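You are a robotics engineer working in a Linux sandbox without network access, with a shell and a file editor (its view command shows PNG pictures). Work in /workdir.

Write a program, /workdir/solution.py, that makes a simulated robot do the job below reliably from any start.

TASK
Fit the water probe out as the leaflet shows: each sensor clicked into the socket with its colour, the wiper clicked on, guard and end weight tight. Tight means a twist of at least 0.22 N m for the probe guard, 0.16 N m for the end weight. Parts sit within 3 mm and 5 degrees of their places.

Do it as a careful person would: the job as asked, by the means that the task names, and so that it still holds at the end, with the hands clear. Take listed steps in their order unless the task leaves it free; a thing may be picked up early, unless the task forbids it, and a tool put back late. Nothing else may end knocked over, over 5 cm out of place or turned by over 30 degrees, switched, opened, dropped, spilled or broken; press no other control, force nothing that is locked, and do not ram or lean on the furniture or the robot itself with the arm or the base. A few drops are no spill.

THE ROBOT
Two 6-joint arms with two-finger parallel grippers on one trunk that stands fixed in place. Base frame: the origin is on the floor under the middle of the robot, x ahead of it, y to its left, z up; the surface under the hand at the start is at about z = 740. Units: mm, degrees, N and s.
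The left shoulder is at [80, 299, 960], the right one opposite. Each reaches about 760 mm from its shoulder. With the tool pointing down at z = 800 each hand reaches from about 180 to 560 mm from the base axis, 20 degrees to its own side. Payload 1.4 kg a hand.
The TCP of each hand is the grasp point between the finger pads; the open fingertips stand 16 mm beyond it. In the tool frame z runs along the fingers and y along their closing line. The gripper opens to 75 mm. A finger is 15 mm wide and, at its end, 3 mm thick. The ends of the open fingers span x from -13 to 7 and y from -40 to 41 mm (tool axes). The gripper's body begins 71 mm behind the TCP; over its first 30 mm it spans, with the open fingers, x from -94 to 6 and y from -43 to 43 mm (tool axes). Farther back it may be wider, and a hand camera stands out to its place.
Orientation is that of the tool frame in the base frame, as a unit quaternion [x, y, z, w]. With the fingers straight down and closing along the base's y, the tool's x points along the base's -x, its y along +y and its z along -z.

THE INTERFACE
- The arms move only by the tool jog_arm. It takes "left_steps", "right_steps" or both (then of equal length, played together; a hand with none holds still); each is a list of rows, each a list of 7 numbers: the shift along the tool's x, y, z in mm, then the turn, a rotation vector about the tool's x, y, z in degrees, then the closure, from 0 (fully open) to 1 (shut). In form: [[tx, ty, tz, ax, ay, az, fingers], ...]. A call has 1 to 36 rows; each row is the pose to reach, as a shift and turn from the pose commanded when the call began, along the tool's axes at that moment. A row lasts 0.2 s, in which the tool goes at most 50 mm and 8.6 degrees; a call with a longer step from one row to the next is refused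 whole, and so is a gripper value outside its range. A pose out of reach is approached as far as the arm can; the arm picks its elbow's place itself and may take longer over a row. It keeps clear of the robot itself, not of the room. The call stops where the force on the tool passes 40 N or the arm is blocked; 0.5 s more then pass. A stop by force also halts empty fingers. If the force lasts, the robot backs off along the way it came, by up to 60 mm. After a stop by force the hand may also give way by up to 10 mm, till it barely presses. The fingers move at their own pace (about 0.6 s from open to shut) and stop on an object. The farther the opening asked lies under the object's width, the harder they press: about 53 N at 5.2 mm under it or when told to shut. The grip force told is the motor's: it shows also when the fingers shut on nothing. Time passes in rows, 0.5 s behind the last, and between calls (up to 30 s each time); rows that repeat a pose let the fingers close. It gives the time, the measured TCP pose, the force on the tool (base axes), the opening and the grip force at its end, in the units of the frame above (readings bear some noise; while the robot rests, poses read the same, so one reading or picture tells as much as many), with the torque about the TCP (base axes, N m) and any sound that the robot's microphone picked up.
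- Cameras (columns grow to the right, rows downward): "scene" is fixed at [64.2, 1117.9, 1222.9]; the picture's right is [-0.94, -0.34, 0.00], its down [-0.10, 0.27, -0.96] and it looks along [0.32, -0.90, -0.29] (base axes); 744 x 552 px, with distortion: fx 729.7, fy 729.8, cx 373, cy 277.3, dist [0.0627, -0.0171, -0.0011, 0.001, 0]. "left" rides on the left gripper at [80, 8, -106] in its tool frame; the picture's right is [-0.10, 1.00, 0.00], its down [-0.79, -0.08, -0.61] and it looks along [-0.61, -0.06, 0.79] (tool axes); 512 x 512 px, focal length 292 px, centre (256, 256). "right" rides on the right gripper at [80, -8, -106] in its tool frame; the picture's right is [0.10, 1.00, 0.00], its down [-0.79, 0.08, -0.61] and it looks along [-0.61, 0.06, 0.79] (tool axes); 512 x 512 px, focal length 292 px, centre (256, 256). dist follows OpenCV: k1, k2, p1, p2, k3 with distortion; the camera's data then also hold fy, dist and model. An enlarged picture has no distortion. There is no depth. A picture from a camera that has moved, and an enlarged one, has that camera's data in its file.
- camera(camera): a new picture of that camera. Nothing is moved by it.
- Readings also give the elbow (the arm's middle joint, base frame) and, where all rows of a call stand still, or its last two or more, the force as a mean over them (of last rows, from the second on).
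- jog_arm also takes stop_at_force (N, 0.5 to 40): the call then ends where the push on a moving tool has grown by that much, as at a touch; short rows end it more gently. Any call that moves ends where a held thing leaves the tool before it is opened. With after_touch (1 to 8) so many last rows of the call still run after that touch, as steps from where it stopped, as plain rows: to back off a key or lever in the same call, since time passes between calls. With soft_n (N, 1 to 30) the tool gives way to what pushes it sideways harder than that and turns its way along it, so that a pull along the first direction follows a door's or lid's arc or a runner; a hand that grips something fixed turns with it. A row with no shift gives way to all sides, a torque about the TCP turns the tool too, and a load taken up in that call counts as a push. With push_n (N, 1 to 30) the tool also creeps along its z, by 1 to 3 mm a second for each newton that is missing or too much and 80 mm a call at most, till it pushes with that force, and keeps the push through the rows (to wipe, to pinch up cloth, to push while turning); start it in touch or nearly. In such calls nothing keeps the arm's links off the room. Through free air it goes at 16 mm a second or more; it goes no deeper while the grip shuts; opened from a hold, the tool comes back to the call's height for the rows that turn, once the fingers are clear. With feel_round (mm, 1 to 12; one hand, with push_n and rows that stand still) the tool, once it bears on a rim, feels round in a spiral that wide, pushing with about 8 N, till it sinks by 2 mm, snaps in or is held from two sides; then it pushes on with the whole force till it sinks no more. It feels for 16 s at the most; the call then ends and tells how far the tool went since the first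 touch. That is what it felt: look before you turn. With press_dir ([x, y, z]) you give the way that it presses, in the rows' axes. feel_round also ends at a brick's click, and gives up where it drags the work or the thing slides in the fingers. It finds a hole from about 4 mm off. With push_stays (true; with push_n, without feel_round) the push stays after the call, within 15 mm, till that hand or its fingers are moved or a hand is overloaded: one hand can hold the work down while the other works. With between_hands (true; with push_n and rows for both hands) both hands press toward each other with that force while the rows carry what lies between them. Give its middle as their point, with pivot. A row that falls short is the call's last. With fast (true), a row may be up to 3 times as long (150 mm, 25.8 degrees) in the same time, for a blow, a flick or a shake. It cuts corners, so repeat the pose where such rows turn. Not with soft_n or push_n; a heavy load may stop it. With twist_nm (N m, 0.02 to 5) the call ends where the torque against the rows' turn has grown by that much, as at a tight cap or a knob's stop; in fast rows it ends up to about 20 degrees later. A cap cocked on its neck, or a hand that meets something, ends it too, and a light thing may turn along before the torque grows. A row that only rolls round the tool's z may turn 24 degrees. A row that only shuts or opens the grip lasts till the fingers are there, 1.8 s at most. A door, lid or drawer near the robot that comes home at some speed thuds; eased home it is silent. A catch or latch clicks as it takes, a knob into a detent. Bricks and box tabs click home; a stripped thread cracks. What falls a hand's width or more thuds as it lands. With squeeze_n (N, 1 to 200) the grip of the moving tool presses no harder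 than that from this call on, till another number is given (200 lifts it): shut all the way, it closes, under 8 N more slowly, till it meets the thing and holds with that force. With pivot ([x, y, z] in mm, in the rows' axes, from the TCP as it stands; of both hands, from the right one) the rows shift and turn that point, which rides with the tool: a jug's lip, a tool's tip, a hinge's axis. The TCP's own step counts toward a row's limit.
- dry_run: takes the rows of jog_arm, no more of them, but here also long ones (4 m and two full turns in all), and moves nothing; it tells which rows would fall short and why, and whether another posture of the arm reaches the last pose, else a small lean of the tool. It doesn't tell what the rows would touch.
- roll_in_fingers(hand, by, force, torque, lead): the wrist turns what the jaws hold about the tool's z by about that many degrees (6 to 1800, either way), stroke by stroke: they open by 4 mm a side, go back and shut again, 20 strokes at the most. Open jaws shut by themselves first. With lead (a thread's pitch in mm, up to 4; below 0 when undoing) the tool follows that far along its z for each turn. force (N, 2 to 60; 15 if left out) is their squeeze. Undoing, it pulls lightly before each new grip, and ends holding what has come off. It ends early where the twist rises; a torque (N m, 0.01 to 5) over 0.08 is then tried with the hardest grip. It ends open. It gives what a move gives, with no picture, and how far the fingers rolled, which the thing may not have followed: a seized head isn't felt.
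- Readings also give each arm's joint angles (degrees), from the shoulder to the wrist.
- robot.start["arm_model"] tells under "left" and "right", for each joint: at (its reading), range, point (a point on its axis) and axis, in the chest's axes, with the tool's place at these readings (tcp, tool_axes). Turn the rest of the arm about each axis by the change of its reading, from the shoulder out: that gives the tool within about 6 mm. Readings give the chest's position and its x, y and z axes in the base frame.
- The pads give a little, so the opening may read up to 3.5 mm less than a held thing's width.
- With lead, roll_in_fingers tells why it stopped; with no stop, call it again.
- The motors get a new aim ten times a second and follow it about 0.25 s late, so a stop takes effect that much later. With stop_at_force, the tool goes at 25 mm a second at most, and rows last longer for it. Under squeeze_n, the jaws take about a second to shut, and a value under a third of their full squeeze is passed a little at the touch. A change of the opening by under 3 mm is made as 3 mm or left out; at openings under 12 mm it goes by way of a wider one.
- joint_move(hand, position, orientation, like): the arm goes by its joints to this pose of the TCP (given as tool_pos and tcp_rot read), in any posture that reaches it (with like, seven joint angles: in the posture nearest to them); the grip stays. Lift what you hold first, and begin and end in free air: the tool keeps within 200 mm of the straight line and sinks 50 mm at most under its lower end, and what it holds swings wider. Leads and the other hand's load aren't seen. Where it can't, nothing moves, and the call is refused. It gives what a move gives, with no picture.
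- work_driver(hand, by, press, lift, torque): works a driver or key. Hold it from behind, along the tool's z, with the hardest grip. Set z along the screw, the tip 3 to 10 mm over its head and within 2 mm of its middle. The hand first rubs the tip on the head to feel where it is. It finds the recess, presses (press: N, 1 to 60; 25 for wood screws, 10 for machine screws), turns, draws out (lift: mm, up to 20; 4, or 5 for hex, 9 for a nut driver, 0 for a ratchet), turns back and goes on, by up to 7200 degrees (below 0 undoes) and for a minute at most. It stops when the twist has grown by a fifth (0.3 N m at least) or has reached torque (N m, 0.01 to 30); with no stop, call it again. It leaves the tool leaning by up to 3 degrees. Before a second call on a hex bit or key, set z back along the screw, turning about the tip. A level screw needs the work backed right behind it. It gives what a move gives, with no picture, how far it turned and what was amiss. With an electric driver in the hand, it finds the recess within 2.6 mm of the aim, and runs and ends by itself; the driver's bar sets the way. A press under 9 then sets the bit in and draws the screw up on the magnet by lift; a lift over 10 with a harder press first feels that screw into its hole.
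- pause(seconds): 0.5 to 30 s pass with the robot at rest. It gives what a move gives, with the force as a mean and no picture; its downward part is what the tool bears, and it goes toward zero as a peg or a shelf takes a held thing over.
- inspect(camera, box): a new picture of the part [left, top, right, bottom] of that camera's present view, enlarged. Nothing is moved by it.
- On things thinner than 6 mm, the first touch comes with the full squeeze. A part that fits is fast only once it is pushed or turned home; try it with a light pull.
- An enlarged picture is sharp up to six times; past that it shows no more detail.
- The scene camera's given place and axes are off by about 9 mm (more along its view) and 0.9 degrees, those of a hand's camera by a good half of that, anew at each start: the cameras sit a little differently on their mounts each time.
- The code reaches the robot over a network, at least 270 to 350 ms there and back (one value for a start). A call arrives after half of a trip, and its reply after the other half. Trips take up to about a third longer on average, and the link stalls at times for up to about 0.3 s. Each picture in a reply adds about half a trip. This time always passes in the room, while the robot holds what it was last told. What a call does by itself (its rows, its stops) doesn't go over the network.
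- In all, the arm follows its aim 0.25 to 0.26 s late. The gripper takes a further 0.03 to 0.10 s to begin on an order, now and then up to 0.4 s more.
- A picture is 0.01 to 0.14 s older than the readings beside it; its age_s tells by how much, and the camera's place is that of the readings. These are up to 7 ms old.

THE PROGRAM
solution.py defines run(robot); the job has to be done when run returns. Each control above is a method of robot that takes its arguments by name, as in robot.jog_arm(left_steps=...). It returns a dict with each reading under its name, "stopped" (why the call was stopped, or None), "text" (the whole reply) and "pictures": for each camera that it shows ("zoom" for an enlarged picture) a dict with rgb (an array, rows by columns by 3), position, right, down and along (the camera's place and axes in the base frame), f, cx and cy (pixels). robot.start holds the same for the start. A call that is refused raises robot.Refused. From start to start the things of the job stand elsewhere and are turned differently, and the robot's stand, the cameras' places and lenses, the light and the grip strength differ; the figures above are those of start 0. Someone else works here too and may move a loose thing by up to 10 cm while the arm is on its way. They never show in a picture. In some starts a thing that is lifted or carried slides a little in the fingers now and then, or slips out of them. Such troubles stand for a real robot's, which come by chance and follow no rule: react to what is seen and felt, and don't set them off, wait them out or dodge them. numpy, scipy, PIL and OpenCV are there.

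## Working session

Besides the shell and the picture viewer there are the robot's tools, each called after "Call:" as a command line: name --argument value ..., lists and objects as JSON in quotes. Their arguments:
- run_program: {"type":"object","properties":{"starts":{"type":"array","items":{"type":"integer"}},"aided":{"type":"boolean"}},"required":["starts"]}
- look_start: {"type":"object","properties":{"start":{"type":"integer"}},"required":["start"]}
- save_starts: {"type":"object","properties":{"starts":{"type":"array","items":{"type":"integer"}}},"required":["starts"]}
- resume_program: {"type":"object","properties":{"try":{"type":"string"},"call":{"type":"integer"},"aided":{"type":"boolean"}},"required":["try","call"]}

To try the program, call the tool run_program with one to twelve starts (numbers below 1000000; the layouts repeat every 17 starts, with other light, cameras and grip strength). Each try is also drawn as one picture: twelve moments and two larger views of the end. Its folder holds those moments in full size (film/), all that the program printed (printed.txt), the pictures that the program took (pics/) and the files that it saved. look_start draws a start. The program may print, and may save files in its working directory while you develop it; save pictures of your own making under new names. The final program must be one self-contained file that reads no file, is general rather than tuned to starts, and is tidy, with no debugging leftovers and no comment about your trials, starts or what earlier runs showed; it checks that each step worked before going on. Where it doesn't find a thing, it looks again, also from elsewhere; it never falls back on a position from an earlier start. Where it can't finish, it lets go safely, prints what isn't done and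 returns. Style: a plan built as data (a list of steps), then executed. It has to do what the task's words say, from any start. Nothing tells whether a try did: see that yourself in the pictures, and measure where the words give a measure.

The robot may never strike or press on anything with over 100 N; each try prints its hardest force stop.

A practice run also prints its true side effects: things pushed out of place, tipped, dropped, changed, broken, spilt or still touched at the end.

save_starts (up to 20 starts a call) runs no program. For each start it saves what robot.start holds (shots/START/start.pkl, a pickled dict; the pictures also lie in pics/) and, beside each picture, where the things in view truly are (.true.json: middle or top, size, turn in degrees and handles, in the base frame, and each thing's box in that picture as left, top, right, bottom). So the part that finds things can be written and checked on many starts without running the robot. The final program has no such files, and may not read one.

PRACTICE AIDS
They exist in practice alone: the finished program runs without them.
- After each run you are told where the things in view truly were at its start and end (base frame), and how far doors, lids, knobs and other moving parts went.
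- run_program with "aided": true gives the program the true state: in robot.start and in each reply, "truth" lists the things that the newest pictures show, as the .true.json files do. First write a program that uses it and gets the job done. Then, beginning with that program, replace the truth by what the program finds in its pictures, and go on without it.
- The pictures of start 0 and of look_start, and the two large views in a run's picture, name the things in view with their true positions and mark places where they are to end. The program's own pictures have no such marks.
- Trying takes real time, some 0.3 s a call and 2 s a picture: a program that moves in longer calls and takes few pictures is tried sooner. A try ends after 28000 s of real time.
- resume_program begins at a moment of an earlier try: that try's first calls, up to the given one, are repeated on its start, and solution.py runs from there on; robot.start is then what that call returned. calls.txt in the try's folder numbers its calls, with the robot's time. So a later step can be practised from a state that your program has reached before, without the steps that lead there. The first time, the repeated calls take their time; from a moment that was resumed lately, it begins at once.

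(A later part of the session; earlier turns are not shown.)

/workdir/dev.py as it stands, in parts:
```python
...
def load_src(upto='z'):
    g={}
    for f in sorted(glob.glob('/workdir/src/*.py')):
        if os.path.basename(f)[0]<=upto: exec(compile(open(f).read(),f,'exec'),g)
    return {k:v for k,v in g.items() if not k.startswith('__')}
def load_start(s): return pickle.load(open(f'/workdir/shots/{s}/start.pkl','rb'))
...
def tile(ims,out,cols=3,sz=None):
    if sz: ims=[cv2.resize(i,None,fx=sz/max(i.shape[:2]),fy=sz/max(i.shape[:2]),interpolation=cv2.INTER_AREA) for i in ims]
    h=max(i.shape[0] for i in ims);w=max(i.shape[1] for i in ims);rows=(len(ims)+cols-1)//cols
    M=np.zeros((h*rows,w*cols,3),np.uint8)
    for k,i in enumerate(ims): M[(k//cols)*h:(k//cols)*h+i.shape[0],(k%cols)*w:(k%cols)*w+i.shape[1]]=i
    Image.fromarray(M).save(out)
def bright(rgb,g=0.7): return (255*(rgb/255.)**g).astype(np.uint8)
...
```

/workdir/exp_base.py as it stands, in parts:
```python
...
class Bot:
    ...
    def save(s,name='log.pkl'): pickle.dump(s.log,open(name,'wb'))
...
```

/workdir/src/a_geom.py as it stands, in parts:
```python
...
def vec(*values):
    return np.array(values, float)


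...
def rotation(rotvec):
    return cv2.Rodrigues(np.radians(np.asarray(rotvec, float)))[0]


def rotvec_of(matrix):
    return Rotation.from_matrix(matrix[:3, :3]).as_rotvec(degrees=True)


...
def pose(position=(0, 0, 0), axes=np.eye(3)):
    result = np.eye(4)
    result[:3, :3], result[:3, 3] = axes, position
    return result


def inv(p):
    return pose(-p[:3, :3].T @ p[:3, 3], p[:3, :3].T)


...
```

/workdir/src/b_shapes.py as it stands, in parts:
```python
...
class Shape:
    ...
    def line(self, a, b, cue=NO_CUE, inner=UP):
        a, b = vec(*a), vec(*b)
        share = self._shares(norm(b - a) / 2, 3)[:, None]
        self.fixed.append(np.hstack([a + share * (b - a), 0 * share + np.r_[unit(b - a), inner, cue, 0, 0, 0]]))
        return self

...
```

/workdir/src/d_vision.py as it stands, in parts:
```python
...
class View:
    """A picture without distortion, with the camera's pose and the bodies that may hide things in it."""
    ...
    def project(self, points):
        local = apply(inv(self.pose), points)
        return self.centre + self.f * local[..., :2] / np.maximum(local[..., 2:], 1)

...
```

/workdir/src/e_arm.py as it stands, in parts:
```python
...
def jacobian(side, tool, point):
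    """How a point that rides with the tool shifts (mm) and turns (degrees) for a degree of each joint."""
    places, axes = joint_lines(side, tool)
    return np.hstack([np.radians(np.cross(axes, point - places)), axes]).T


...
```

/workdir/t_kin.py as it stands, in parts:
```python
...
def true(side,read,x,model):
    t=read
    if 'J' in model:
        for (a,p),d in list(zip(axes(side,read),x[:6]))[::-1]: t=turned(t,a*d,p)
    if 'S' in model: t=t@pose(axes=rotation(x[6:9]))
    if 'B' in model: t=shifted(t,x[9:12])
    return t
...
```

```bash
cd /workdir && cat src/g_kit.py src/h_look.py devhooks.py dev.py exp8.py
```

```text
# ------------------------------------------------------------------ the things and how they are handled

def standing(azimuths=(0,), height=0):
    return [upright(UP * (TABLE + height), azimuth) for azimuth in azimuths]


def lying(radius, length, step):
    return [pointing(UP * (TABLE + radius) - length / 2 * heading(azimuth), heading(azimuth))
            for azimuth in range(0, 180, step)]


class Kind:
    """A kind of thing. rests are its poses on the table, which a search tries every grain (mm) by the outline
    of its cue; sure is the share of its outline that a close picture has to show."""

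    def __init__(self, shape, rests, grain, cue, sure, **handling):
        self.shape, self.rests, self.grain, self.cue, self.sure = shape, rests, grain, cue, sure
        self.middle = (shape.skin().min(0) + shape.skin().max(0)) / 2
        self.__dict__.update(handling)


LEAFLET, HOLDER, PROBE = "leaflet", "sensor holder", "probe"
RING, SHAFT, BRUSH, GUARD, WEIGHT = "bumper ring", "wiper shaft", "wiper brush", "probe guard", "end weight"
SENSORS = [f"{colour} sensor" for colour in COLOURS]

KINDS = {
    PROBE: Kind(probe_shape(False), standing(height=PROBE_HEIGHT), 8, CUES["blue"], 0.6),
    LEAFLET: Kind(leaflet_shape(), standing(range(-150, -20, 5)), 12, None, 0.6),
    HOLDER: Kind(holder_shape(), standing(range(0, 180, 8)), 9, DARK, 0.6),
    RING: Kind(ring_shape(), standing(), 5, CUES["orange"], 0.6),
    GUARD: Kind(guard_shape(), lying(29, 132, 12) + standing(), 8, DARK, 0.6),
    WEIGHT: Kind(weight_shape(), standing(), 4, None, 0.6),
    SHAFT: Kind(shaft_shape(), lying(6, 102, 8), 4, None, 0.6),
    BRUSH: Kind(brush_shape(), [], 3, None, 0.6),
    **{name: Kind(sensor_shape(colour), lying(6, 78, 12), 4, CUES[colour], 0.6)
       for name, colour in zip(SENSORS, COLOURS)},
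}


# ------------------------------------------------------------------ finding the things

class Trouble(Exception):
    """A step did not work out."""


def lookout(hand, turn):
    """A pose from which the hand's camera overlooks the table, turned outward by so many degrees."""
    return pitched(arm_base(hand.side) + 210 * heading(turn * hand.side) + 115 * UP, turn * hand.side, 25)


def around(body, margin=0):
    skin = apply(body.pose, body.shape.skin())
    return np.vstack([skin + margin * way for way in (*np.eye(3), *-np.eye(3))])


def reversed_end_for_end(at, middle):
    return turned(at, 180 * at[:3, 0], apply(at, middle))


def put_to_rest(kind, at):
    """The pose nearest to this one in which the thing rests on the table."""
    rest = min(kind.rests, key=lambda rest: abs(abs(rest[2, 2]) - abs(at[2, 2])))
    axis = np.sign(at[2, 2]) * UP if rest[2, 2] > 0.5 else unit(at[:3, 2] * (1, 1, 0))
    at = turned(at, swing(at[:3, 2], axis), apply(at, kind.middle))
    return shifted(at, UP * (apply(rest, kind.middle) - apply(at, kind.middle))[2])


class Bench:
    """The two hands and what they know of the bench."""

    def __init__(self, robot):
        self.link, self.room = Link(robot), Room()
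        self.hands, self.things = self.link.hands, self.room.things

    def travel(self, hand, goal, **options):
        """Takes the tool to the goal by a free way, after parking the other hand."""
        for other in self.hands:
            if other is not hand and norm(other.tool[:3, 3] - lookout(other, 50)[:3, 3]) > 20:
                self.drive(other, lookout(other, 50))
        self.drive(hand, goal, **options)

    def drive(self, hand, goal, **options):
        load = None if hand.load is None else apply(hand.held, KINDS[hand.load].shape.skin())
        for _ in range(3):
            route = self.room.route(hand, goal, max(hand.gap, 75 * (1 - hand.closure)), load)
            if route is None:
                raise Trouble(f"the {hand.name} hand finds no free way")
            if not hand.go(*route, **options):
                return
        raise Trouble(f"the {hand.name} arm is held up")

    def overviews(self):
        """Pictures of the table from one lookout after another."""
        left, right = self.hands
        for hand, turn in ((left, -35), (left, 0), (right, -35), (right, 0), (left, 35), (right, 30),
                           (right, -60), (right, -18), (left, -60), (left, -18), (left, 18)):
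            self.travel(hand, lookout(hand, turn))
            yield hand, hand.wide_view()

    def sight_probe(self, hand, radius, depths=(0,)):
        """Looks at the probe, which also shows how the hand truly points."""
        probe = self.things[PROBE]
        seen = Body(probe.shape, probe.pose, slack(radius, radius / 6))
        view = hand.view(around(Body(KINDS[PROBE].shape, probe.pose), radius / 2))
        view.blockers += self.room.others(PROBE)
        score = settle(view, seen, radius, depths=depths)
        dump("probe", view, [seen]); say("probe", round(score, 2), seen.pose[:3, 3])  # DEV
        if score > 0.6:
            probe.pose = self.link.reconcile(hand, seen.pose)
            say("offsets", hand.offsets, probe.pose[:3, 3], azimuth_of(probe.pose[:3, 0]))  # DEV
        return score > 0.6

    def find_probe(self):
        kind, shape = KINDS[PROBE], probe_shape()
        for hand, wide in self.overviews():
            for score, at in scan(wide, kind.shape, kind.rests, (450, 100), 600, kind.grain, kind.cue):
                if score < 0.25:
                    break
                body = Body(kind.shape, at, slack(25, 4))
                view = hand.view(around(body, 25))
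                settle(view, body, 25, depths=(-45, -30, -15, 0, 15, 30, 45))
                trials = [Body(shape, body.pose @ upright((0, 0, 0), turn), slack(4, 5)) for turn in range(0, 360, 8)]
                body = max(trials, key=lambda trial: view.agreement(trial, within=1.2)[0])
                score = settle(view, body, 4)
                dump("find", view, [body]); say("find probe", round(score, 2), body.pose[:3, 3])  # DEV
                if score > 0.7:
                    self.things[PROBE] = Body(shape, self.link.reconcile(hand, body.pose))
                    return
        raise Trouble("the probe is not to be seen")

    def get_bearings(self):
        """Finds the probe, and by it and by the fingers how each hand and its camera truly sit."""
        for hand in self.hands:
            for turn in (0, 25, -25, 50):
                self.drive(hand, lookout(hand, turn))
                if hand.measure_mount() > 0.6:
                    break
        self.find_probe()
        for hand in self.hands:
            for turn, pitch, back in ((0, 25, 200), (-35, 55, 30), (0, 40, 40), (35, 55, 30)):
                top = self.things[PROBE].pose[:3, 3]
                azimuth = azimuth_of(top - arm_base(hand.side)) + turn
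                poses = [pitched(top + 90 * UP - (back + more) * heading(azimuth), azimuth, pitch - more / 8)
                         for more in range(0, 200, 20)]
                easy = self.room.ease(hand, poses, 75) > 22
                if easy.any():
                    self.travel(hand, poses[easy.argmax()])
                    self.sight_probe(hand, 12 if len(hand.sightings) > 1 else 40, (-20, 0, 20))

    def confirm(self, hand, name, at):
        """Looks closely at a place where a thing may be. Returns the agreement and the pose."""
        kind = KINDS[name]
        view = hand.view(around(Body(kind.shape, at), 2 * kind.grain))
        view.blockers += self.room.others(name)
        ways = [at, reversed_end_for_end(at, kind.middle)] if at[2, 2] < 0.5 else [at]
        trials = []
        for way in ways:
            body = Body(kind.shape, way, slack((10, 10, 6), (1, 1, 8)))
            settle(view, body, 2.5 * kind.grain, depths=(-10, 0, 10))
            share, count = view.agreement(body)
            whole = len(view.outline(body, whole=True)[0])
            trials.append((share * min(1, 1.6 * count / max(whole, 1)), body))
        score, body = max(trials, key=lambda trial: trial[0])
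        dump(name.split()[-1], view, [body]); keep("confirm", view, name=name, at=at, pose=body.pose, score=score, tool=hand.tool) if 0 else None  # DEV
        say("confirm", name, [round(t[0], 2) for t in trials], apply(body.pose, kind.middle), azimuth_of(body.pose[:3, 2 if at[2, 2] < .5 else 0]))  # DEV
        return score, body.pose

    def search(self, names):
        """Looks over the table till these things are found."""
        for name in names:
            self.things.pop(name, None)
        for hand, wide in self.overviews():
            keep("wide", wide, tool=hand.tool, probe=self.things[PROBE].pose)  # DEV
            for name in (name for name in names if name not in self.things):
                kind = KINDS[name]
                wide.blockers[1:] = self.room.others()
                for score, at in scan(wide, kind.shape, kind.rests, self.things[PROBE].pose[:3, 3], 480,
                                      kind.grain, kind.cue):
                    say("scan", name, round(score, 2), apply(at, kind.middle))  # DEV
                    if score > 0.3:
                        score, at = self.confirm(hand, name, at)
                        if score > kind.sure:
                            self.things[name] = Body(kind.shape, put_to_rest(kind, at))
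                            break
            if all(name in self.things for name in names):
                return

# ---- development hooks (not part of the final program)
import pickle, os, sys, time as _time, traceback
np.set_printoptions(precision=2,suppress=True,linewidth=220)
_say=open('say.txt','a',buffering=1); LOG=[]; CALLS=[]; _N=[0]; _LAST={}
def say(*a): print(f'[{_N[0]}]',*a,file=_say)
_call0=Link.call
def _call(self,control,**arguments):
    try: r=_call0(self,control,**arguments)
    except Exception as e:
        say('REFUSED',control,e); raise
    _N[0]+=1
    CALLS.append(dict(n=_N[0],control=control,args=arguments,reply={k:v for k,v in r.items() if k not in('pictures','arm_model')},aims=[x.as_read(x.aim) for x in self.hands]))
    if 'truth' in r: _LAST['truth']={t['name']:t for t in r['truth']}
    if control in('jog_arm','pause','joint_move','roll_in_fingers'):
        h=[x for x in self.hands if x.name+'_steps' in arguments or arguments.get('hand')==x.name]
        extra=[l for l in r['text'].split('\n') if not l.startswith(('left_','right_','chest','t:','left joints','right joints'))]
        for x in h[:2] or self.hands[:1]:
            rows=arguments.get(x.name+'_steps'); e=''
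            if rows:
                g=x.truly(x.as_read(x.aim)@pose(rows[-1][:3],rotation(rows[-1][3:6]))); e=f"n{len(rows)} err {x.tool[:3,3]-g[:3,3]} {rotvec_of(x.tool@inv(g))}"
            say(f"  {x.name[0]} t{r['t']} {x.tool[:3,3]} {e} F{r[x.name+'_wrist_force']} T{r[x.name+'_wrist_torque']} gap {x.gap}/{r[x.name+'_finger_force']}",{k:(np.round(v,2).tolist()) for k,v in arguments.items() if not k.endswith('_steps') and k!='hand'} or '',' | '.join(extra))
    return r
Link.call=_call
def dump(tag,view,bodies=(),g=0.7):
    im=(255*(view.rgb/255.)**g).astype(np.uint8)
    cols=[(255,0,255),(0,255,255),(255,255,0),(255,128,0),(0,255,0),(255,255,255),(255,0,0)]
    for k,b in enumerate(bodies):
        for p in view.outline(b,bodies)[1]: cv2.circle(im,(int(p[0]*8+.5),int(p[1]*8+.5)),5,cols[k%7],-1,cv2.LINE_AA,3)
    cv2.putText(im,f'{_N[0]} {tag}',(4,16),0,0.5,(255,255,0),1)
    os.makedirs('dbg',exist_ok=True); cv2.imwrite(f'dbg/{_N[0]:04d}_{tag}.jpg',im[...,::-1],[1,88])
def keep(tag,view,**kw):
    LOG.append(dict(tag=tag,n=_N[0],rgb=view.rgb,pose=view.pose.copy(),f=view.f,centre=view.centre,**kw))
def save_log(): pickle.dump(LOG,open('log.pkl','wb')); pickle.dump(CALLS,open('calls.pkl','wb'))
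class _P(pickle.Pickler):
    def persistent_id(self,o):
        if o is _LAST.get('robot'): return 'robot'
        if (isinstance(o,type) or type(o).__name__=='function') and globals().get(o.__name__) is o: return 'g:'+o.__name__
class _U(pickle.Unpickler):
    def persistent_load(self,p): return _LAST['robot'] if p=='robot' else globals()[p[2:]]
def checkpoint(robot,obj,tag=''):
    _LAST['robot']=robot; os.makedirs('ck',exist_ok=True)
    _P(open(f'ck/{_N[0]}.pkl','wb')).dump(obj); say('CHECKPOINT',_N[0],tag)
def restore(robot,run,n):
    _LAST['robot']=robot; _N[0]=n
    return _U(open(f'/workdir/runs/{run}/ck/{n}.pkl','rb')).load()

import sys,json,pickle,glob,os
import numpy as np, cv2
from PIL import Image
np.set_printoptions(precision=2,suppress=True,linewidth=200)
def load_src(upto='z'):
    g={}
    for f in sorted(glob.glob('/workdir/src/*.py')):
        if os.path.basename(f)[0]<=upto: exec(compile(open(f).read(),f,'exec'),g)
    return {k:v for k,v in g.items() if not k.startswith('__')}
def load_start(s): return pickle.load(open(f'/workdir/shots/{s}/start.pkl','rb'))
def truth(s):
    th={}
    for c in ('scene','left','right'):
        for t in json.load(open(f'/workdir/shots/{s}/pics/000_{c}.true.json'))['things']: th[t['name']]=t
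    return th
def load_pic(path):
    d=json.load(open(path[:-4]+'.json')); d['rgb']=np.array(Image.open(path).convert('RGB')); return d
def tile(ims,out,cols=3,sz=None):
    if sz: ims=[cv2.resize(i,None,fx=sz/max(i.shape[:2]),fy=sz/max(i.shape[:2]),interpolation=cv2.INTER_AREA) for i in ims]
    h=max(i.shape[0] for i in ims);w=max(i.shape[1] for i in ims);rows=(len(ims)+cols-1)//cols
    M=np.zeros((h*rows,w*cols,3),np.uint8)
    for k,i in enumerate(ims): M[(k//cols)*h:(k//cols)*h+i.shape[0],(k%cols)*w:(k%cols)*w+i.shape[1]]=i
    Image.fromarray(M).save(out)
def bright(rgb,g=0.7): return (255*(rgb/255.)**g).astype(np.uint8)
def draw(view,bodies,scale=1,g=0.7,col=None):
    im=bright(view.rgb,g).copy()
    if scale!=1: im=cv2.resize(im,None,fx=scale,fy=scale,interpolation=cv2.INTER_CUBIC)
    cols=[(255,0,255),(0,255,255),(255,255,0),(255,128,0),(0,255,0),(255,255,255),(255,0,0)]
    for k,b in enumerate(bodies):
        _,px,n,_=view.outline(b,bodies)
        for p in (px+0.5)*scale-0.5: cv2.circle(im,(int(p[0]*8+.5),int(p[1]*8+.5)),6,cols[k%7],-1,cv2.LINE_AA,3)
    return im
def as_view(V,e):
    P=e['pose']; return V(dict(rgb=e['rgb'],f=e['f'],cx=e['centre'][0]+.5,cy=e['centre'][1]+.5,position=P[:3,3],right=P[:3,0],down=P[:3,1],along=P[:3,2]))
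def lastrun(): return sorted(glob.glob('/workdir/runs/*'))[-1]
def load_ck(run,n=None,g=None):
    fs=sorted(glob.glob(f'/workdir/runs/{run}/ck/*.pkl'),key=lambda f:int(os.path.basename(f)[:-4]))
    f=fs[-1] if n is None else f'/workdir/runs/{run}/ck/{n}.pkl'
    class U(pickle.Unpickler):
        def persistent_load(self,p): return None if p=='robot' else g[p[2:]]
    return U(open(f,'rb')).load()

def run(robot):
    B=Bench(robot); T={t['name']:t for t in robot.start['truth']}
    try:
        B.get_bearings()
        checkpoint(robot,B)
        for k,(hand,wide) in zip(range(5),B.overviews()):
            T.update(_LAST.get('truth',{}))
            keep('wide',wide,tool=hand.tool,probe=B.things[PROBE].pose,k=k)
            for n in ('end weight','funnel lid','probe guard','sensor holder','wiper brush','wiper shaft'):
                if n not in T: continue
                c=vec(*T[n]['centre'])
                if wide.contains(wide.project(c),10) and not wide.hidden(c[None])[0]:
                    r=max(T[n]['size'])/2+8
                    v=hand.view(c+np.vstack([np.eye(3),-np.eye(3)])*r); keep('zoom',v,name=n,tool=hand.tool,k=k)
        LOG.append(dict(tag='truth',T=T))
    except Exception: say(traceback.format_exc())
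    save_log()
```

View /workdir/start0/pics/000_scene.png

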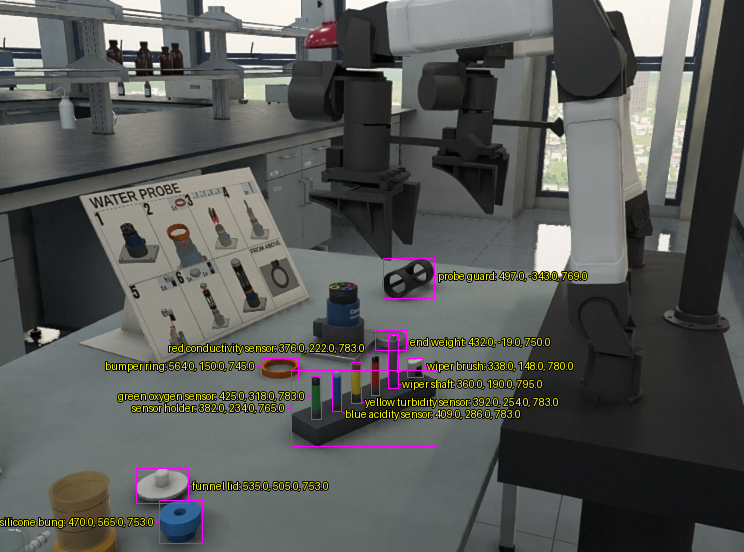

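```bash
cd /workdir && cat t_kin2.py t_det2.py; ls runs/011_start0 runs/011_start0/dbg | head -40; python3 -c "
import json
for t in json.load(open('shots/0/pics/000_scene.true.json'))['things']: print({k:v for k,v in t.items() if k!='box'})
"; cat runs/011_start0/printed.txt | head
```

```text
from dev import *
G=load_src('h'); globals().update(G)
for s in (0,3,22,27,32):
    run=f'011_start{s}'; B=load_ck(run,g=G); L=pickle.load(open(f'runs/{run}/log.pkl','rb')); T=L[-1]['T']
    for h in B.hands:
        obs=[]
        for e in L:
            if e.get('name') in('end weight','sensor holder') and (e['k'] in(0,1,4))==(h.name=='left'):
                v=as_view(View,e); t=T[e['name']]; b=Body(KINDS[e['name']].shape,upright([*t['centre'][:2],740],t['yaw']),slack(15,2))
                sc=settle(v,b,30,depths=(-15,0,15))
                if sc>0.65: obs.append((e['name'][-6:],h.as_read(e['tool']),inv(e['tool'])@b.pose,vec(*t['centre'][:2],740),sc))
        print(s,h.name,'joint',h.offsets,[(n,((h.truly(r)@rel)[:3,3]-t).round().tolist()) for n,r,rel,t,sc in obs])
        h.obs=obs
    S=[h.sightings for h in B.hands]
    for k,h in enumerate(B.hands):
        if not S[k]: continue
        for o in B.hands: o.sightings=[]; o.offsets=np.zeros(6)
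        h.sightings=S[k][:-1]; r,rel=S[k][-1]
        B.link.reading=dict(B.link.reading); B.link.reading[h.name+'_tool_pos']=r[:3,3]; B.link.reading[h.name+'_tcp_rot']=Rotation.from_matrix(r[:3,:3]).as_quat()
        P=B.link.reconcile(h,r@rel)
        print('   alone',h.name,h.offsets,P[:2,3],round(azimuth_of(P[:3,0]),1),[(n,((h.truly(r)@rel)[:3,3]-t).round().tolist()) for n,r,rel,t,sc in h.obs], 'res',[round(norm((h.truly(r)@rel)[:3,3]-P[:3,3]),1) for r,rel in h.sightings])
from t_det import *
CU={'probe':CUES['blue'],'bumper ring':CUES['orange'],'probe guard':DARK,'sensor holder':DARK,'green oxygen sensor':CUES['green'],'blue acidity sensor':CUES['blue']}
K['probe']=(probe_shape(),[upright(UP*850,90)],8)
for s in map(int,sys.argv[2:]):
    V=views(f'009_start{s}'); T=truth(s)
    for name in sys.argv[1].split(','):
        name=[k for k in K if name in k][0]
        shape,rests,grain=K[name]; t0=time.time(); res=[]
        for i,v in enumerate(V):
            for sc,at in scan(v,shape,rests,vec(500,100),550,grain,CU.get(name)):
                c=along(at,66 if 'guard' in name else 0)
                res.append((round(sc,2),i,c[:2].round().astype(int).tolist()))
        print(s,name,T[name]['centre'][:2] if name in T else '',round(time.time()-t0,1),sorted(res)[::-1][:7])
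runs/011_start0:
calls.pkl
calls.txt
ck
dbg
film
film.png
log.pkl
pics
printed.txt
say.txt
solution.py

runs/011_start0/dbg:
0009_find.jpg
0011_probe.jpg
0013_probe.jpg
0015_probe.jpg
0017_probe.jpg
0020_probe.jpg
0022_probe.jpg
0024_probe.jpg
0026_probe.jpg
{'name': 'bumper ring', 'centre': [564.0, 150.0, 745.0], 'size': [60.0, 60.0, 11.0], 'yaw': 98.0, 'tilt': 0, 'foot_top_z': [740.0, 751.0]}
{'name': 'green oxygen sensor', 'centre': [425.0, 318.0, 783.0], 'size': [12.0, 12.0, 78.0], 'yaw': -117.0, 'tilt': 0, 'foot_top_z': [744.0, 822.0]}
{'name': 'blue acidity sensor', 'centre': [409.0, 286.0, 783.0], 'size': [12.0, 12.0, 78.0], 'yaw': -117.0, 'tilt': 0, 'foot_top_z': [744.0, 822.0]}
{'name': 'yellow turbidity sensor', 'centre': [392.0, 254.0, 783.0], 'size': [12.0, 12.0, 78.0], 'yaw': -117.0, 'tilt': 0, 'foot_top_z': [744.0, 822.0]}
{'name': 'red conductivity sensor', 'centre': [376.0, 222.0, 783.0], 'size': [12.0, 12.0, 78.0], 'yaw': -117.0, 'tilt': 0, 'foot_top_z': [744.0, 822.0]}
{'name': 'wiper shaft', 'centre': [360.0, 190.0, 795.0], 'size': [12.0, 12.0, 102.0], 'yaw': -117.0, 'tilt': 0, 'foot_top_z': [744.0, 846.0]}
{'name': 'wiper brush', 'centre': [338.0, 148.0, 780.0], 'size': [28.0, 14.0, 28.0], 'yaw': -117.0, 'tilt': 1, 'foot_top_z': [766.0, 794.0]}
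{'name': 'probe guard', 'centre': [497.0, -343.0, 769.0], 'size': [58.0, 58.0, 132.0], 'yaw': -101.0, 'tilt': 90, 'foot_top_z': [740.0, 798.0]}
{'name': 'end weight', 'centre': [432.0, -19.0, 750.0], 'size': [56.0, 56.0, 21.0], 'yaw': 49.0, 'tilt': 0, 'foot_top_z': [740.0, 761.0]}
{'name': 'sensor holder', 'centre': [382.0, 234.0, 765.0], 'size': [230.0, 56.0, 50.0], 'yaw': -117.0, 'tilt': 0, 'foot_top_z': [740.0, 790.0]}
{'name': 'funnel lid', 'centre': [535.0, 505.0, 753.0], 'size': [57.0, 57.0, 26.0], 'yaw': -90.0, 'tilt': 0, 'foot_top_z': [740.0, 766.0]}
{'name': 'silicone bung', 'centre': [470.0, 565.0, 753.0], 'size': [42.0, 42.0, 27.0], 'yaw': -90.0, 'tilt': 0, 'foot_top_z': [740.0, 767.0]}
```

```bash
cd /workdir && cat > t_stiff.py <<'E'
from dev import *
G=load_src('h'); globals().update(G)
D=[];T=[]
for f in sorted(glob.glob('runs/011_*/calls.pkl')):
    for c in pickle.load(open(f,'rb')):
        if c['control']!='jog_arm' or c['reply']['stopped'] or 'out of reach' in c['reply']['text']: continue
        for k,n in enumerate(('left','right')):
            rows=c['args'].get(n+'_steps')
            if not rows: continue
            r=c['reply']; aim=c['aims'][k]@pose(rows[-1][:3],rotation(rows[-1][3:6]))
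            tool=pose(r[n+'_tool_pos'],Rotation.from_quat(r[n+'_tcp_rot']).as_matrix())
            J=jacobian(1-2*k,tool,tool[:3,3])
            dq=np.linalg.solve(J,np.r_[aim[:3,3]-tool[:3,3],rotvec_of(aim@inv(tool))])
            tau=np.degrees(J[:3].T@vec(*r[n+'_wrist_force']))/1000+J[3:].T@vec(*r[n+'_wrist_torque'])
            D.append(dq);T.append(tau)
D=np.array(D);T=np.array(T);print(len(D))
for j in range(6):
    a,b=np.polyfit(D[:,j],T[:,j],1); print(j,'Nm/deg',round(a,3),'Nm/rad',round(np.degrees(a),1),round(b,3),'corr',round(np.corrcoef(D[:,j],T[:,j])[0,1],2),'sd',D[:,j].std().round(2),T[:,j].std().round(2))
print(r['text'])
E
python3 t_stiff.py; grep -n "F\[" runs/007_start0/say.txt | tail -30 | cut -c1-230
```

```text
107
0 Nm/deg -0.017 Nm/rad -1.0 0.012 corr -0.01 sd 0.3 0.43
1 Nm/deg -0.277 Nm/rad -15.9 0.263 corr -0.19 sd 0.32 0.46
2 Nm/deg -0.011 Nm/rad -0.6 0.774 corr -0.0 sd 0.47 1.18
3 Nm/deg -0.07 Nm/rad -4.0 0.517 corr -0.04 sd 0.44 0.8
4 Nm/deg 0.162 Nm/rad 9.3 -0.008 corr 0.21 sd 0.27 0.21
5 Nm/deg -0.068 Nm/rad -3.9 0.004 corr -0.17 sd 0.34 0.13
t: 75.3
left_tool_pos: [236.5, 422.7, 1075.0]
left_tcp_rot: [-0.279, 0.932, 0.075, 0.219]
left_wrist_force: [1.1, -0.6, 0.4]
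left_wrist_torque: [0.04, 0.02, 0.07]
left_finger_gap: 75.1
left_finger_force: 0.1
left_joint angles: [-34.2, -22.9, 0.0, 101.8, 74.4, 90.6, -1.0]
left_elbow: [-8.0, 252.9, 1202.9]
right_tool_pos: [190.8, -458.2, 1074.8]
right_tcp_rot: [0.415, 0.887, -0.085, 0.183]
right_wrist_force: [-1.2, 0.2, -2.9]
right_wrist_torque: [-0.02, -0.01, 0.01]
right_finger_gap: 75.1
right_finger_force: 0.1
right_joint angles: [-50.4, -21.7, 0.0, 100.2, 78.2, 89.8, -0.2]
right_elbow: [11.0, -239.9, 1205.0]
left joints allow a turn about the tool's z of: [130.0, -130.0]
chest position: [-0.0, 0.1, 960.0]
chest axes: [[1.0, 0.0, 0.0], [0.0, 1.0, 0.0], [0.0, 0.0, 1.0]]
144:[144]   l t195.3 [355.  192.9 881.8] n5 err [-1.    1.58 -8.08] [0.27 1.2  0.1 ] F[0.3, -0.5, -3.0] T[0.0, -0.07, 0.01] gap 10.6/52.8  stops so far: 2, the hardest at 44 N
145:[145]   l t197.1 [ 356.6  192.3 1011.7] n5 err [ 0.6   0.98 -8.18] [ 0.19  1.06 -0.05] F[-0.8, 0.8, -3.2] T[-0.02, -0.06, 0.0] gap 10.6/52.8  stops so far: 2, the hardest at 44 N
147:[147]   l t200.1 [ 506.8   15.  1009. ] n8 err [ -1.04   3.03 -10.67] [ 1.07  1.42 -0.18] F[-7.5, 7.5, -4.0] T[-0.03, 0.0, -0.05] gap 10.6/52.9  stops so far: 2, the hardest at 44 N
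148:[148]   l t201.1 [ 507.8   13.1 1010.9] n1 err [ -1.56   5.77 -12.35] [ 1.71  1.93 -0.06] F[-5.6, 4.8, -2.2] T[-0.01, 0.04, 0.0] gap 10.3/52.6  stops so far: 2, the hardest at 44 N
150:[150]   l t202.8 [ 507.5   12.4 1011. ] n1 err [ -2.3    7.71 -14.5 ] [2.47 2.44 0.  ] F[-7.1, 6.5, -4.1] T[0.09, 0.03, -0.05] gap 10.3/52.6  stops so far: 2, the hardest at 44 N
152:[152]   l t204.4 [ 507.1   12.3 1010.7] n1 err [ -3.29   9.44 -16.93] [3.26 2.77 0.02] F[-1.5, 1.8, -2.5] T[0.11, 0.06, 0.04] gap 10.3/53.1  stops so far: 2, the hardest at 44 N
154:[154]   l t206.2 [ 508.5   11.6 1014.5] n1 err [ -3.03  10.45 -15.41] [3.25 2.66 0.14] F[-7.5, 7.1, -2.7] T[0.15, 0.1, -0.05] gap 10.6/53.5  stops so far: 2, the hardest at 44 N
156:[156]   l t208.1 [508.5  14.3 986.6] n1 err [ -2.69  13.87 -14.72] [4.36 2.15 0.41] F[4.0, -1.6, 5.3] T[0.3, 0.29, -0.01] gap 10.6/53.2  stops so far: 2, the hardest at 44 N
158:[158]   l t209.7 [510.2  -2.9 992.4] n1 err [ -0.59   4.35 -12.49] [1.49 1.56 0.05] F[-4.9, 4.2, -2.1] T[0.13, 0.04, 0.03] gap 10.6/53.1  heard: thud | stops so far: 2, the hardest at 44 N
160:[160]   l t211.4 [509.1   3.1 972.3] n1 err [ -0.32   0.69 -10.56] [ 0.09  1.23 -0.13] F[7.0, -6.3, 0.0] T[0.07, 0.1, 0.01] gap 10.6/52.9  heard: thud | stops so far: 2, the hardest at 44 N
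162:[162]   l t213.0 [510.9  10.8 970.7] n1 err [  0.56   0.03 -11.24] [ 0.17  1.41 -0.09] F[-2.8, 2.0, -1.3] T[-0.12, -0.07, -0.02] gap 10.6/53.1  stops so far: 2, the hardest at 44 N
164:[164]   l t214.6 [508.3  12.  952.4] n1 err [-0.35  0.8  -8.88] [ 0.1   1.38 -0.05] F[4.5, -2.1, 1.3] T[0.03, 0.08, -0.01] gap 10.6/53.1  stops so far: 2, the hardest at 44 N
166:[166]   l t216.3 [509.7   9.7 949.4] n1 err [-0.08  1.17 -9.92] [ 0.13  1.21 -0.11] F[-6.3, 5.5, -2.0] T[-0.02, -0.09, 0.01] gap 10.6/52.9  stops so far: 2, the hardest at 44 N
168:[168]   l t218.9 [512.1   8.8 935.9] n6 err [ 2.32  0.27 -6.42] [-0.22  0.62  0.01] F[2.2, -1.9, 2.7] T[0.02, 0.06, -0.02] gap 10.6/53.3  stops so far: 2, the hardest at 44 N
170:[170]   l t221.1 [511.8   8.8 933.9] n4 err [ 2.02  0.27 -4.42] [-0.34  0.37 -0.04] F[-3.0, 2.1, 4.9] T[0.06, 0.13, 0.02] gap 10.6/53.1  stops so far: 2, the hardest at 44 N
171:[171]   l t222.8 [512.7   9.3 933.3] n4 err [ 2.92  0.77 -1.02] [-0.11 -0.01  0.21] F[-1.3, 1.0, 9.6] T[0.01, 0.09, 0.02] gap 10.6/52.9  stops so far: 2, the hardest at 44 N
172:[172]   l t224.3 [512.7   9.4 932.4] n4 err [2.92 0.87 2.08] [-0.07 -0.16  0.36] F[-6.9, 1.7, 11.8] T[-0.01, 0.11, -0.01] gap 10.6/53.6  stops so far: 2, the hardest at 44 N
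173:[173]   l t226.0 [513.1   9.8 931.1] n4 err [3.32 1.27 4.78] [-0.05 -0.68  0.52] F[-9.5, 2.6, 17.9] T[-0.03, 0.09, 0.07] gap 10.6/52.9  stops so far: 2, the hardest at 44 N
174:[174]   l t227.6 [513.3   9.6 930.3] n4 err [3.52 1.07 7.98] [-0.08 -1.14  0.78] F[-10.9, 3.2, 19.3] T[-0.06, 0.06, 0.08] gap 10.6/53.1  stops so far: 2, the hardest at 44 N
175:[175]   l t229.2 [513.5   9.6 928.4] n4 err [ 3.72  1.07 10.08] [-0.11 -1.39  0.78] F[-15.6, 4.8, 22.6] T[-0.02, -0.01, 0.13] gap 10.6/53.2  stops so far: 2, the hardest at 44 N
176:[176]   l t230.8 [513.3   9.6 925.1] n4 err [ 3.52  1.07 10.78] [ 0.21 -1.42  0.92] F[-16.1, 6.4, 22.4] T[-0.1, 0.03, 0.1] gap 10.6/53.4  stops so far: 2, the hardest at 44 N
177:[177]   l t232.5 [513.8   9.6 923.3] n4 err [ 4.02  1.07 12.98] [ 0.08 -1.77  1.14] F[-20.1, 8.5, 24.4] T[-0.19, -0.13, 0.1] gap 10.6/53.3  stops so far: 2, the hardest at 44 N
179:[179]   l t234.1 [514.5   9.9 929.8] n1 err [0.7 0.3 6.5] [ 0.11 -0.78  0.71] F[-15.0, 4.0, 21.5] T[-0.11, 0.06, 0.04] gap 10.6/53.0  stops so far: 2, the hardest at 44 N
180:[180]   l t235.5 [522.1   6.1 927.4] n2 err [ 8.3 -3.5  4.1] [-1.38 -2.06  0.43] F[0.5, -0.7, 6.9] T[0.04, -0.03, 0.03] gap 16.6/0.1  stops so far: 2, the hardest at 44 N
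181:[181]   l t237.1 [506.5  11.4 937.3] n4 err [  0.99   0.93 -10.71] [0.42 0.84 0.04] F[-4.6, 5.5, -2.1] T[-0.02, -0.06, -0.05] gap 16.6/0.0  stops so far: 2, the hardest at 44 N
182:[182]   l t238.3 [506.3  11.1 976.7] n2 err [  0.79   0.63 -11.31] [ 0.32  0.85 -0.01] F[-1.7, 3.3, -3.1] T[-0.05, -0.09, -0.02] gap 16.6/0.0  stops so far: 2, the hardest at 44 N
183:[183]   l t241.1 [309.5 172.1 881.4] n10 err [ 0.66  1.1  -4.26] [-0.14  0.75  0.09] F[3.7, -3.0, 0.6] T[-0.01, -0.01, 0.05] gap 60.3/0.0  stops so far: 2, the hardest at 44 N
184:[184]   l t242.6 [310.8 168.6 819.6] n3 err [-1.76  1.01 -5.31] [ 0.    1.17 -0.07] F[-0.3, 0.2, 2.7] T[0.04, 0.09, -0.03] gap 60.3/0.0  stops so far: 2, the hardest at 44 N
186:[186]   l t244.4 [335.6 157.3 791.8] n2 err [-3.12  0.92 -6.44] [-0.02  1.23 -0.29] F[-2.3, -0.3, 3.5] T[0.03, 0.07, 0.04] gap 60.3/0.0  stops so far: 2, the hardest at 44 N
188:[188]   l t246.5 [336.1 154.8 791.9] n2 err [-2.62 -1.58 -6.34] [-0.12  1.25 -0.33] F[-2.8, -0.1, 2.1] T[-0.05, -0.07, 0.0] gap 26.5/52.8  stops so far: 2, the hardest at 44 N
```

```bash
cd /workdir && cat > /tmp/t.py <<'E'
import sys; sys.path.insert(0,'/workdir')
from dev import *
G=load_src('h'); globals().update(G)
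for s in (0,5,10,14):
    st=load_start(s); v=View(st['pictures']['scene'])
    print(s,v.eye,st['chest position'] if 'chest position' in st else [k for k in st if 'chest' in k])
    im=bright(v.rgb,0.6).copy()
    for z in (880,):
      for a,b in [((190,-450,z),(190,450,z)),((190,450,z),(-100,450,z)),((60,300,z),(60,300,1000)),((60,-300,z),(60,-300,1000)),((200,-600,740),(200,700,740))]:
        p=v.project(np.array([a,b],float)).astype(int); cv2.line(im,tuple(p[0]),tuple(p[1]),(255,0,255),1)
    Image.fromarray(im).save(f'/tmp/sc{s}.png')
tile([np.array(Image.open(f'/tmp/sc{s}.png')) for s in (0,5,10,14)],'/tmp/o.png',2)
E
python3 /tmp/t.py
```

```text
0 [  64.2 1117.9 1222.9] [0.1, -0.1, 960.1]
5 [-314.  1471.2 1402.1] [0.1, -0.2, 960.1]
10 [ 599.7 -639.8 1316.5] [-0.1, -0.0, 960.1]
14 [ 797.2 -559.6 1328. ] [0.0, -0.1, 959.7]
```

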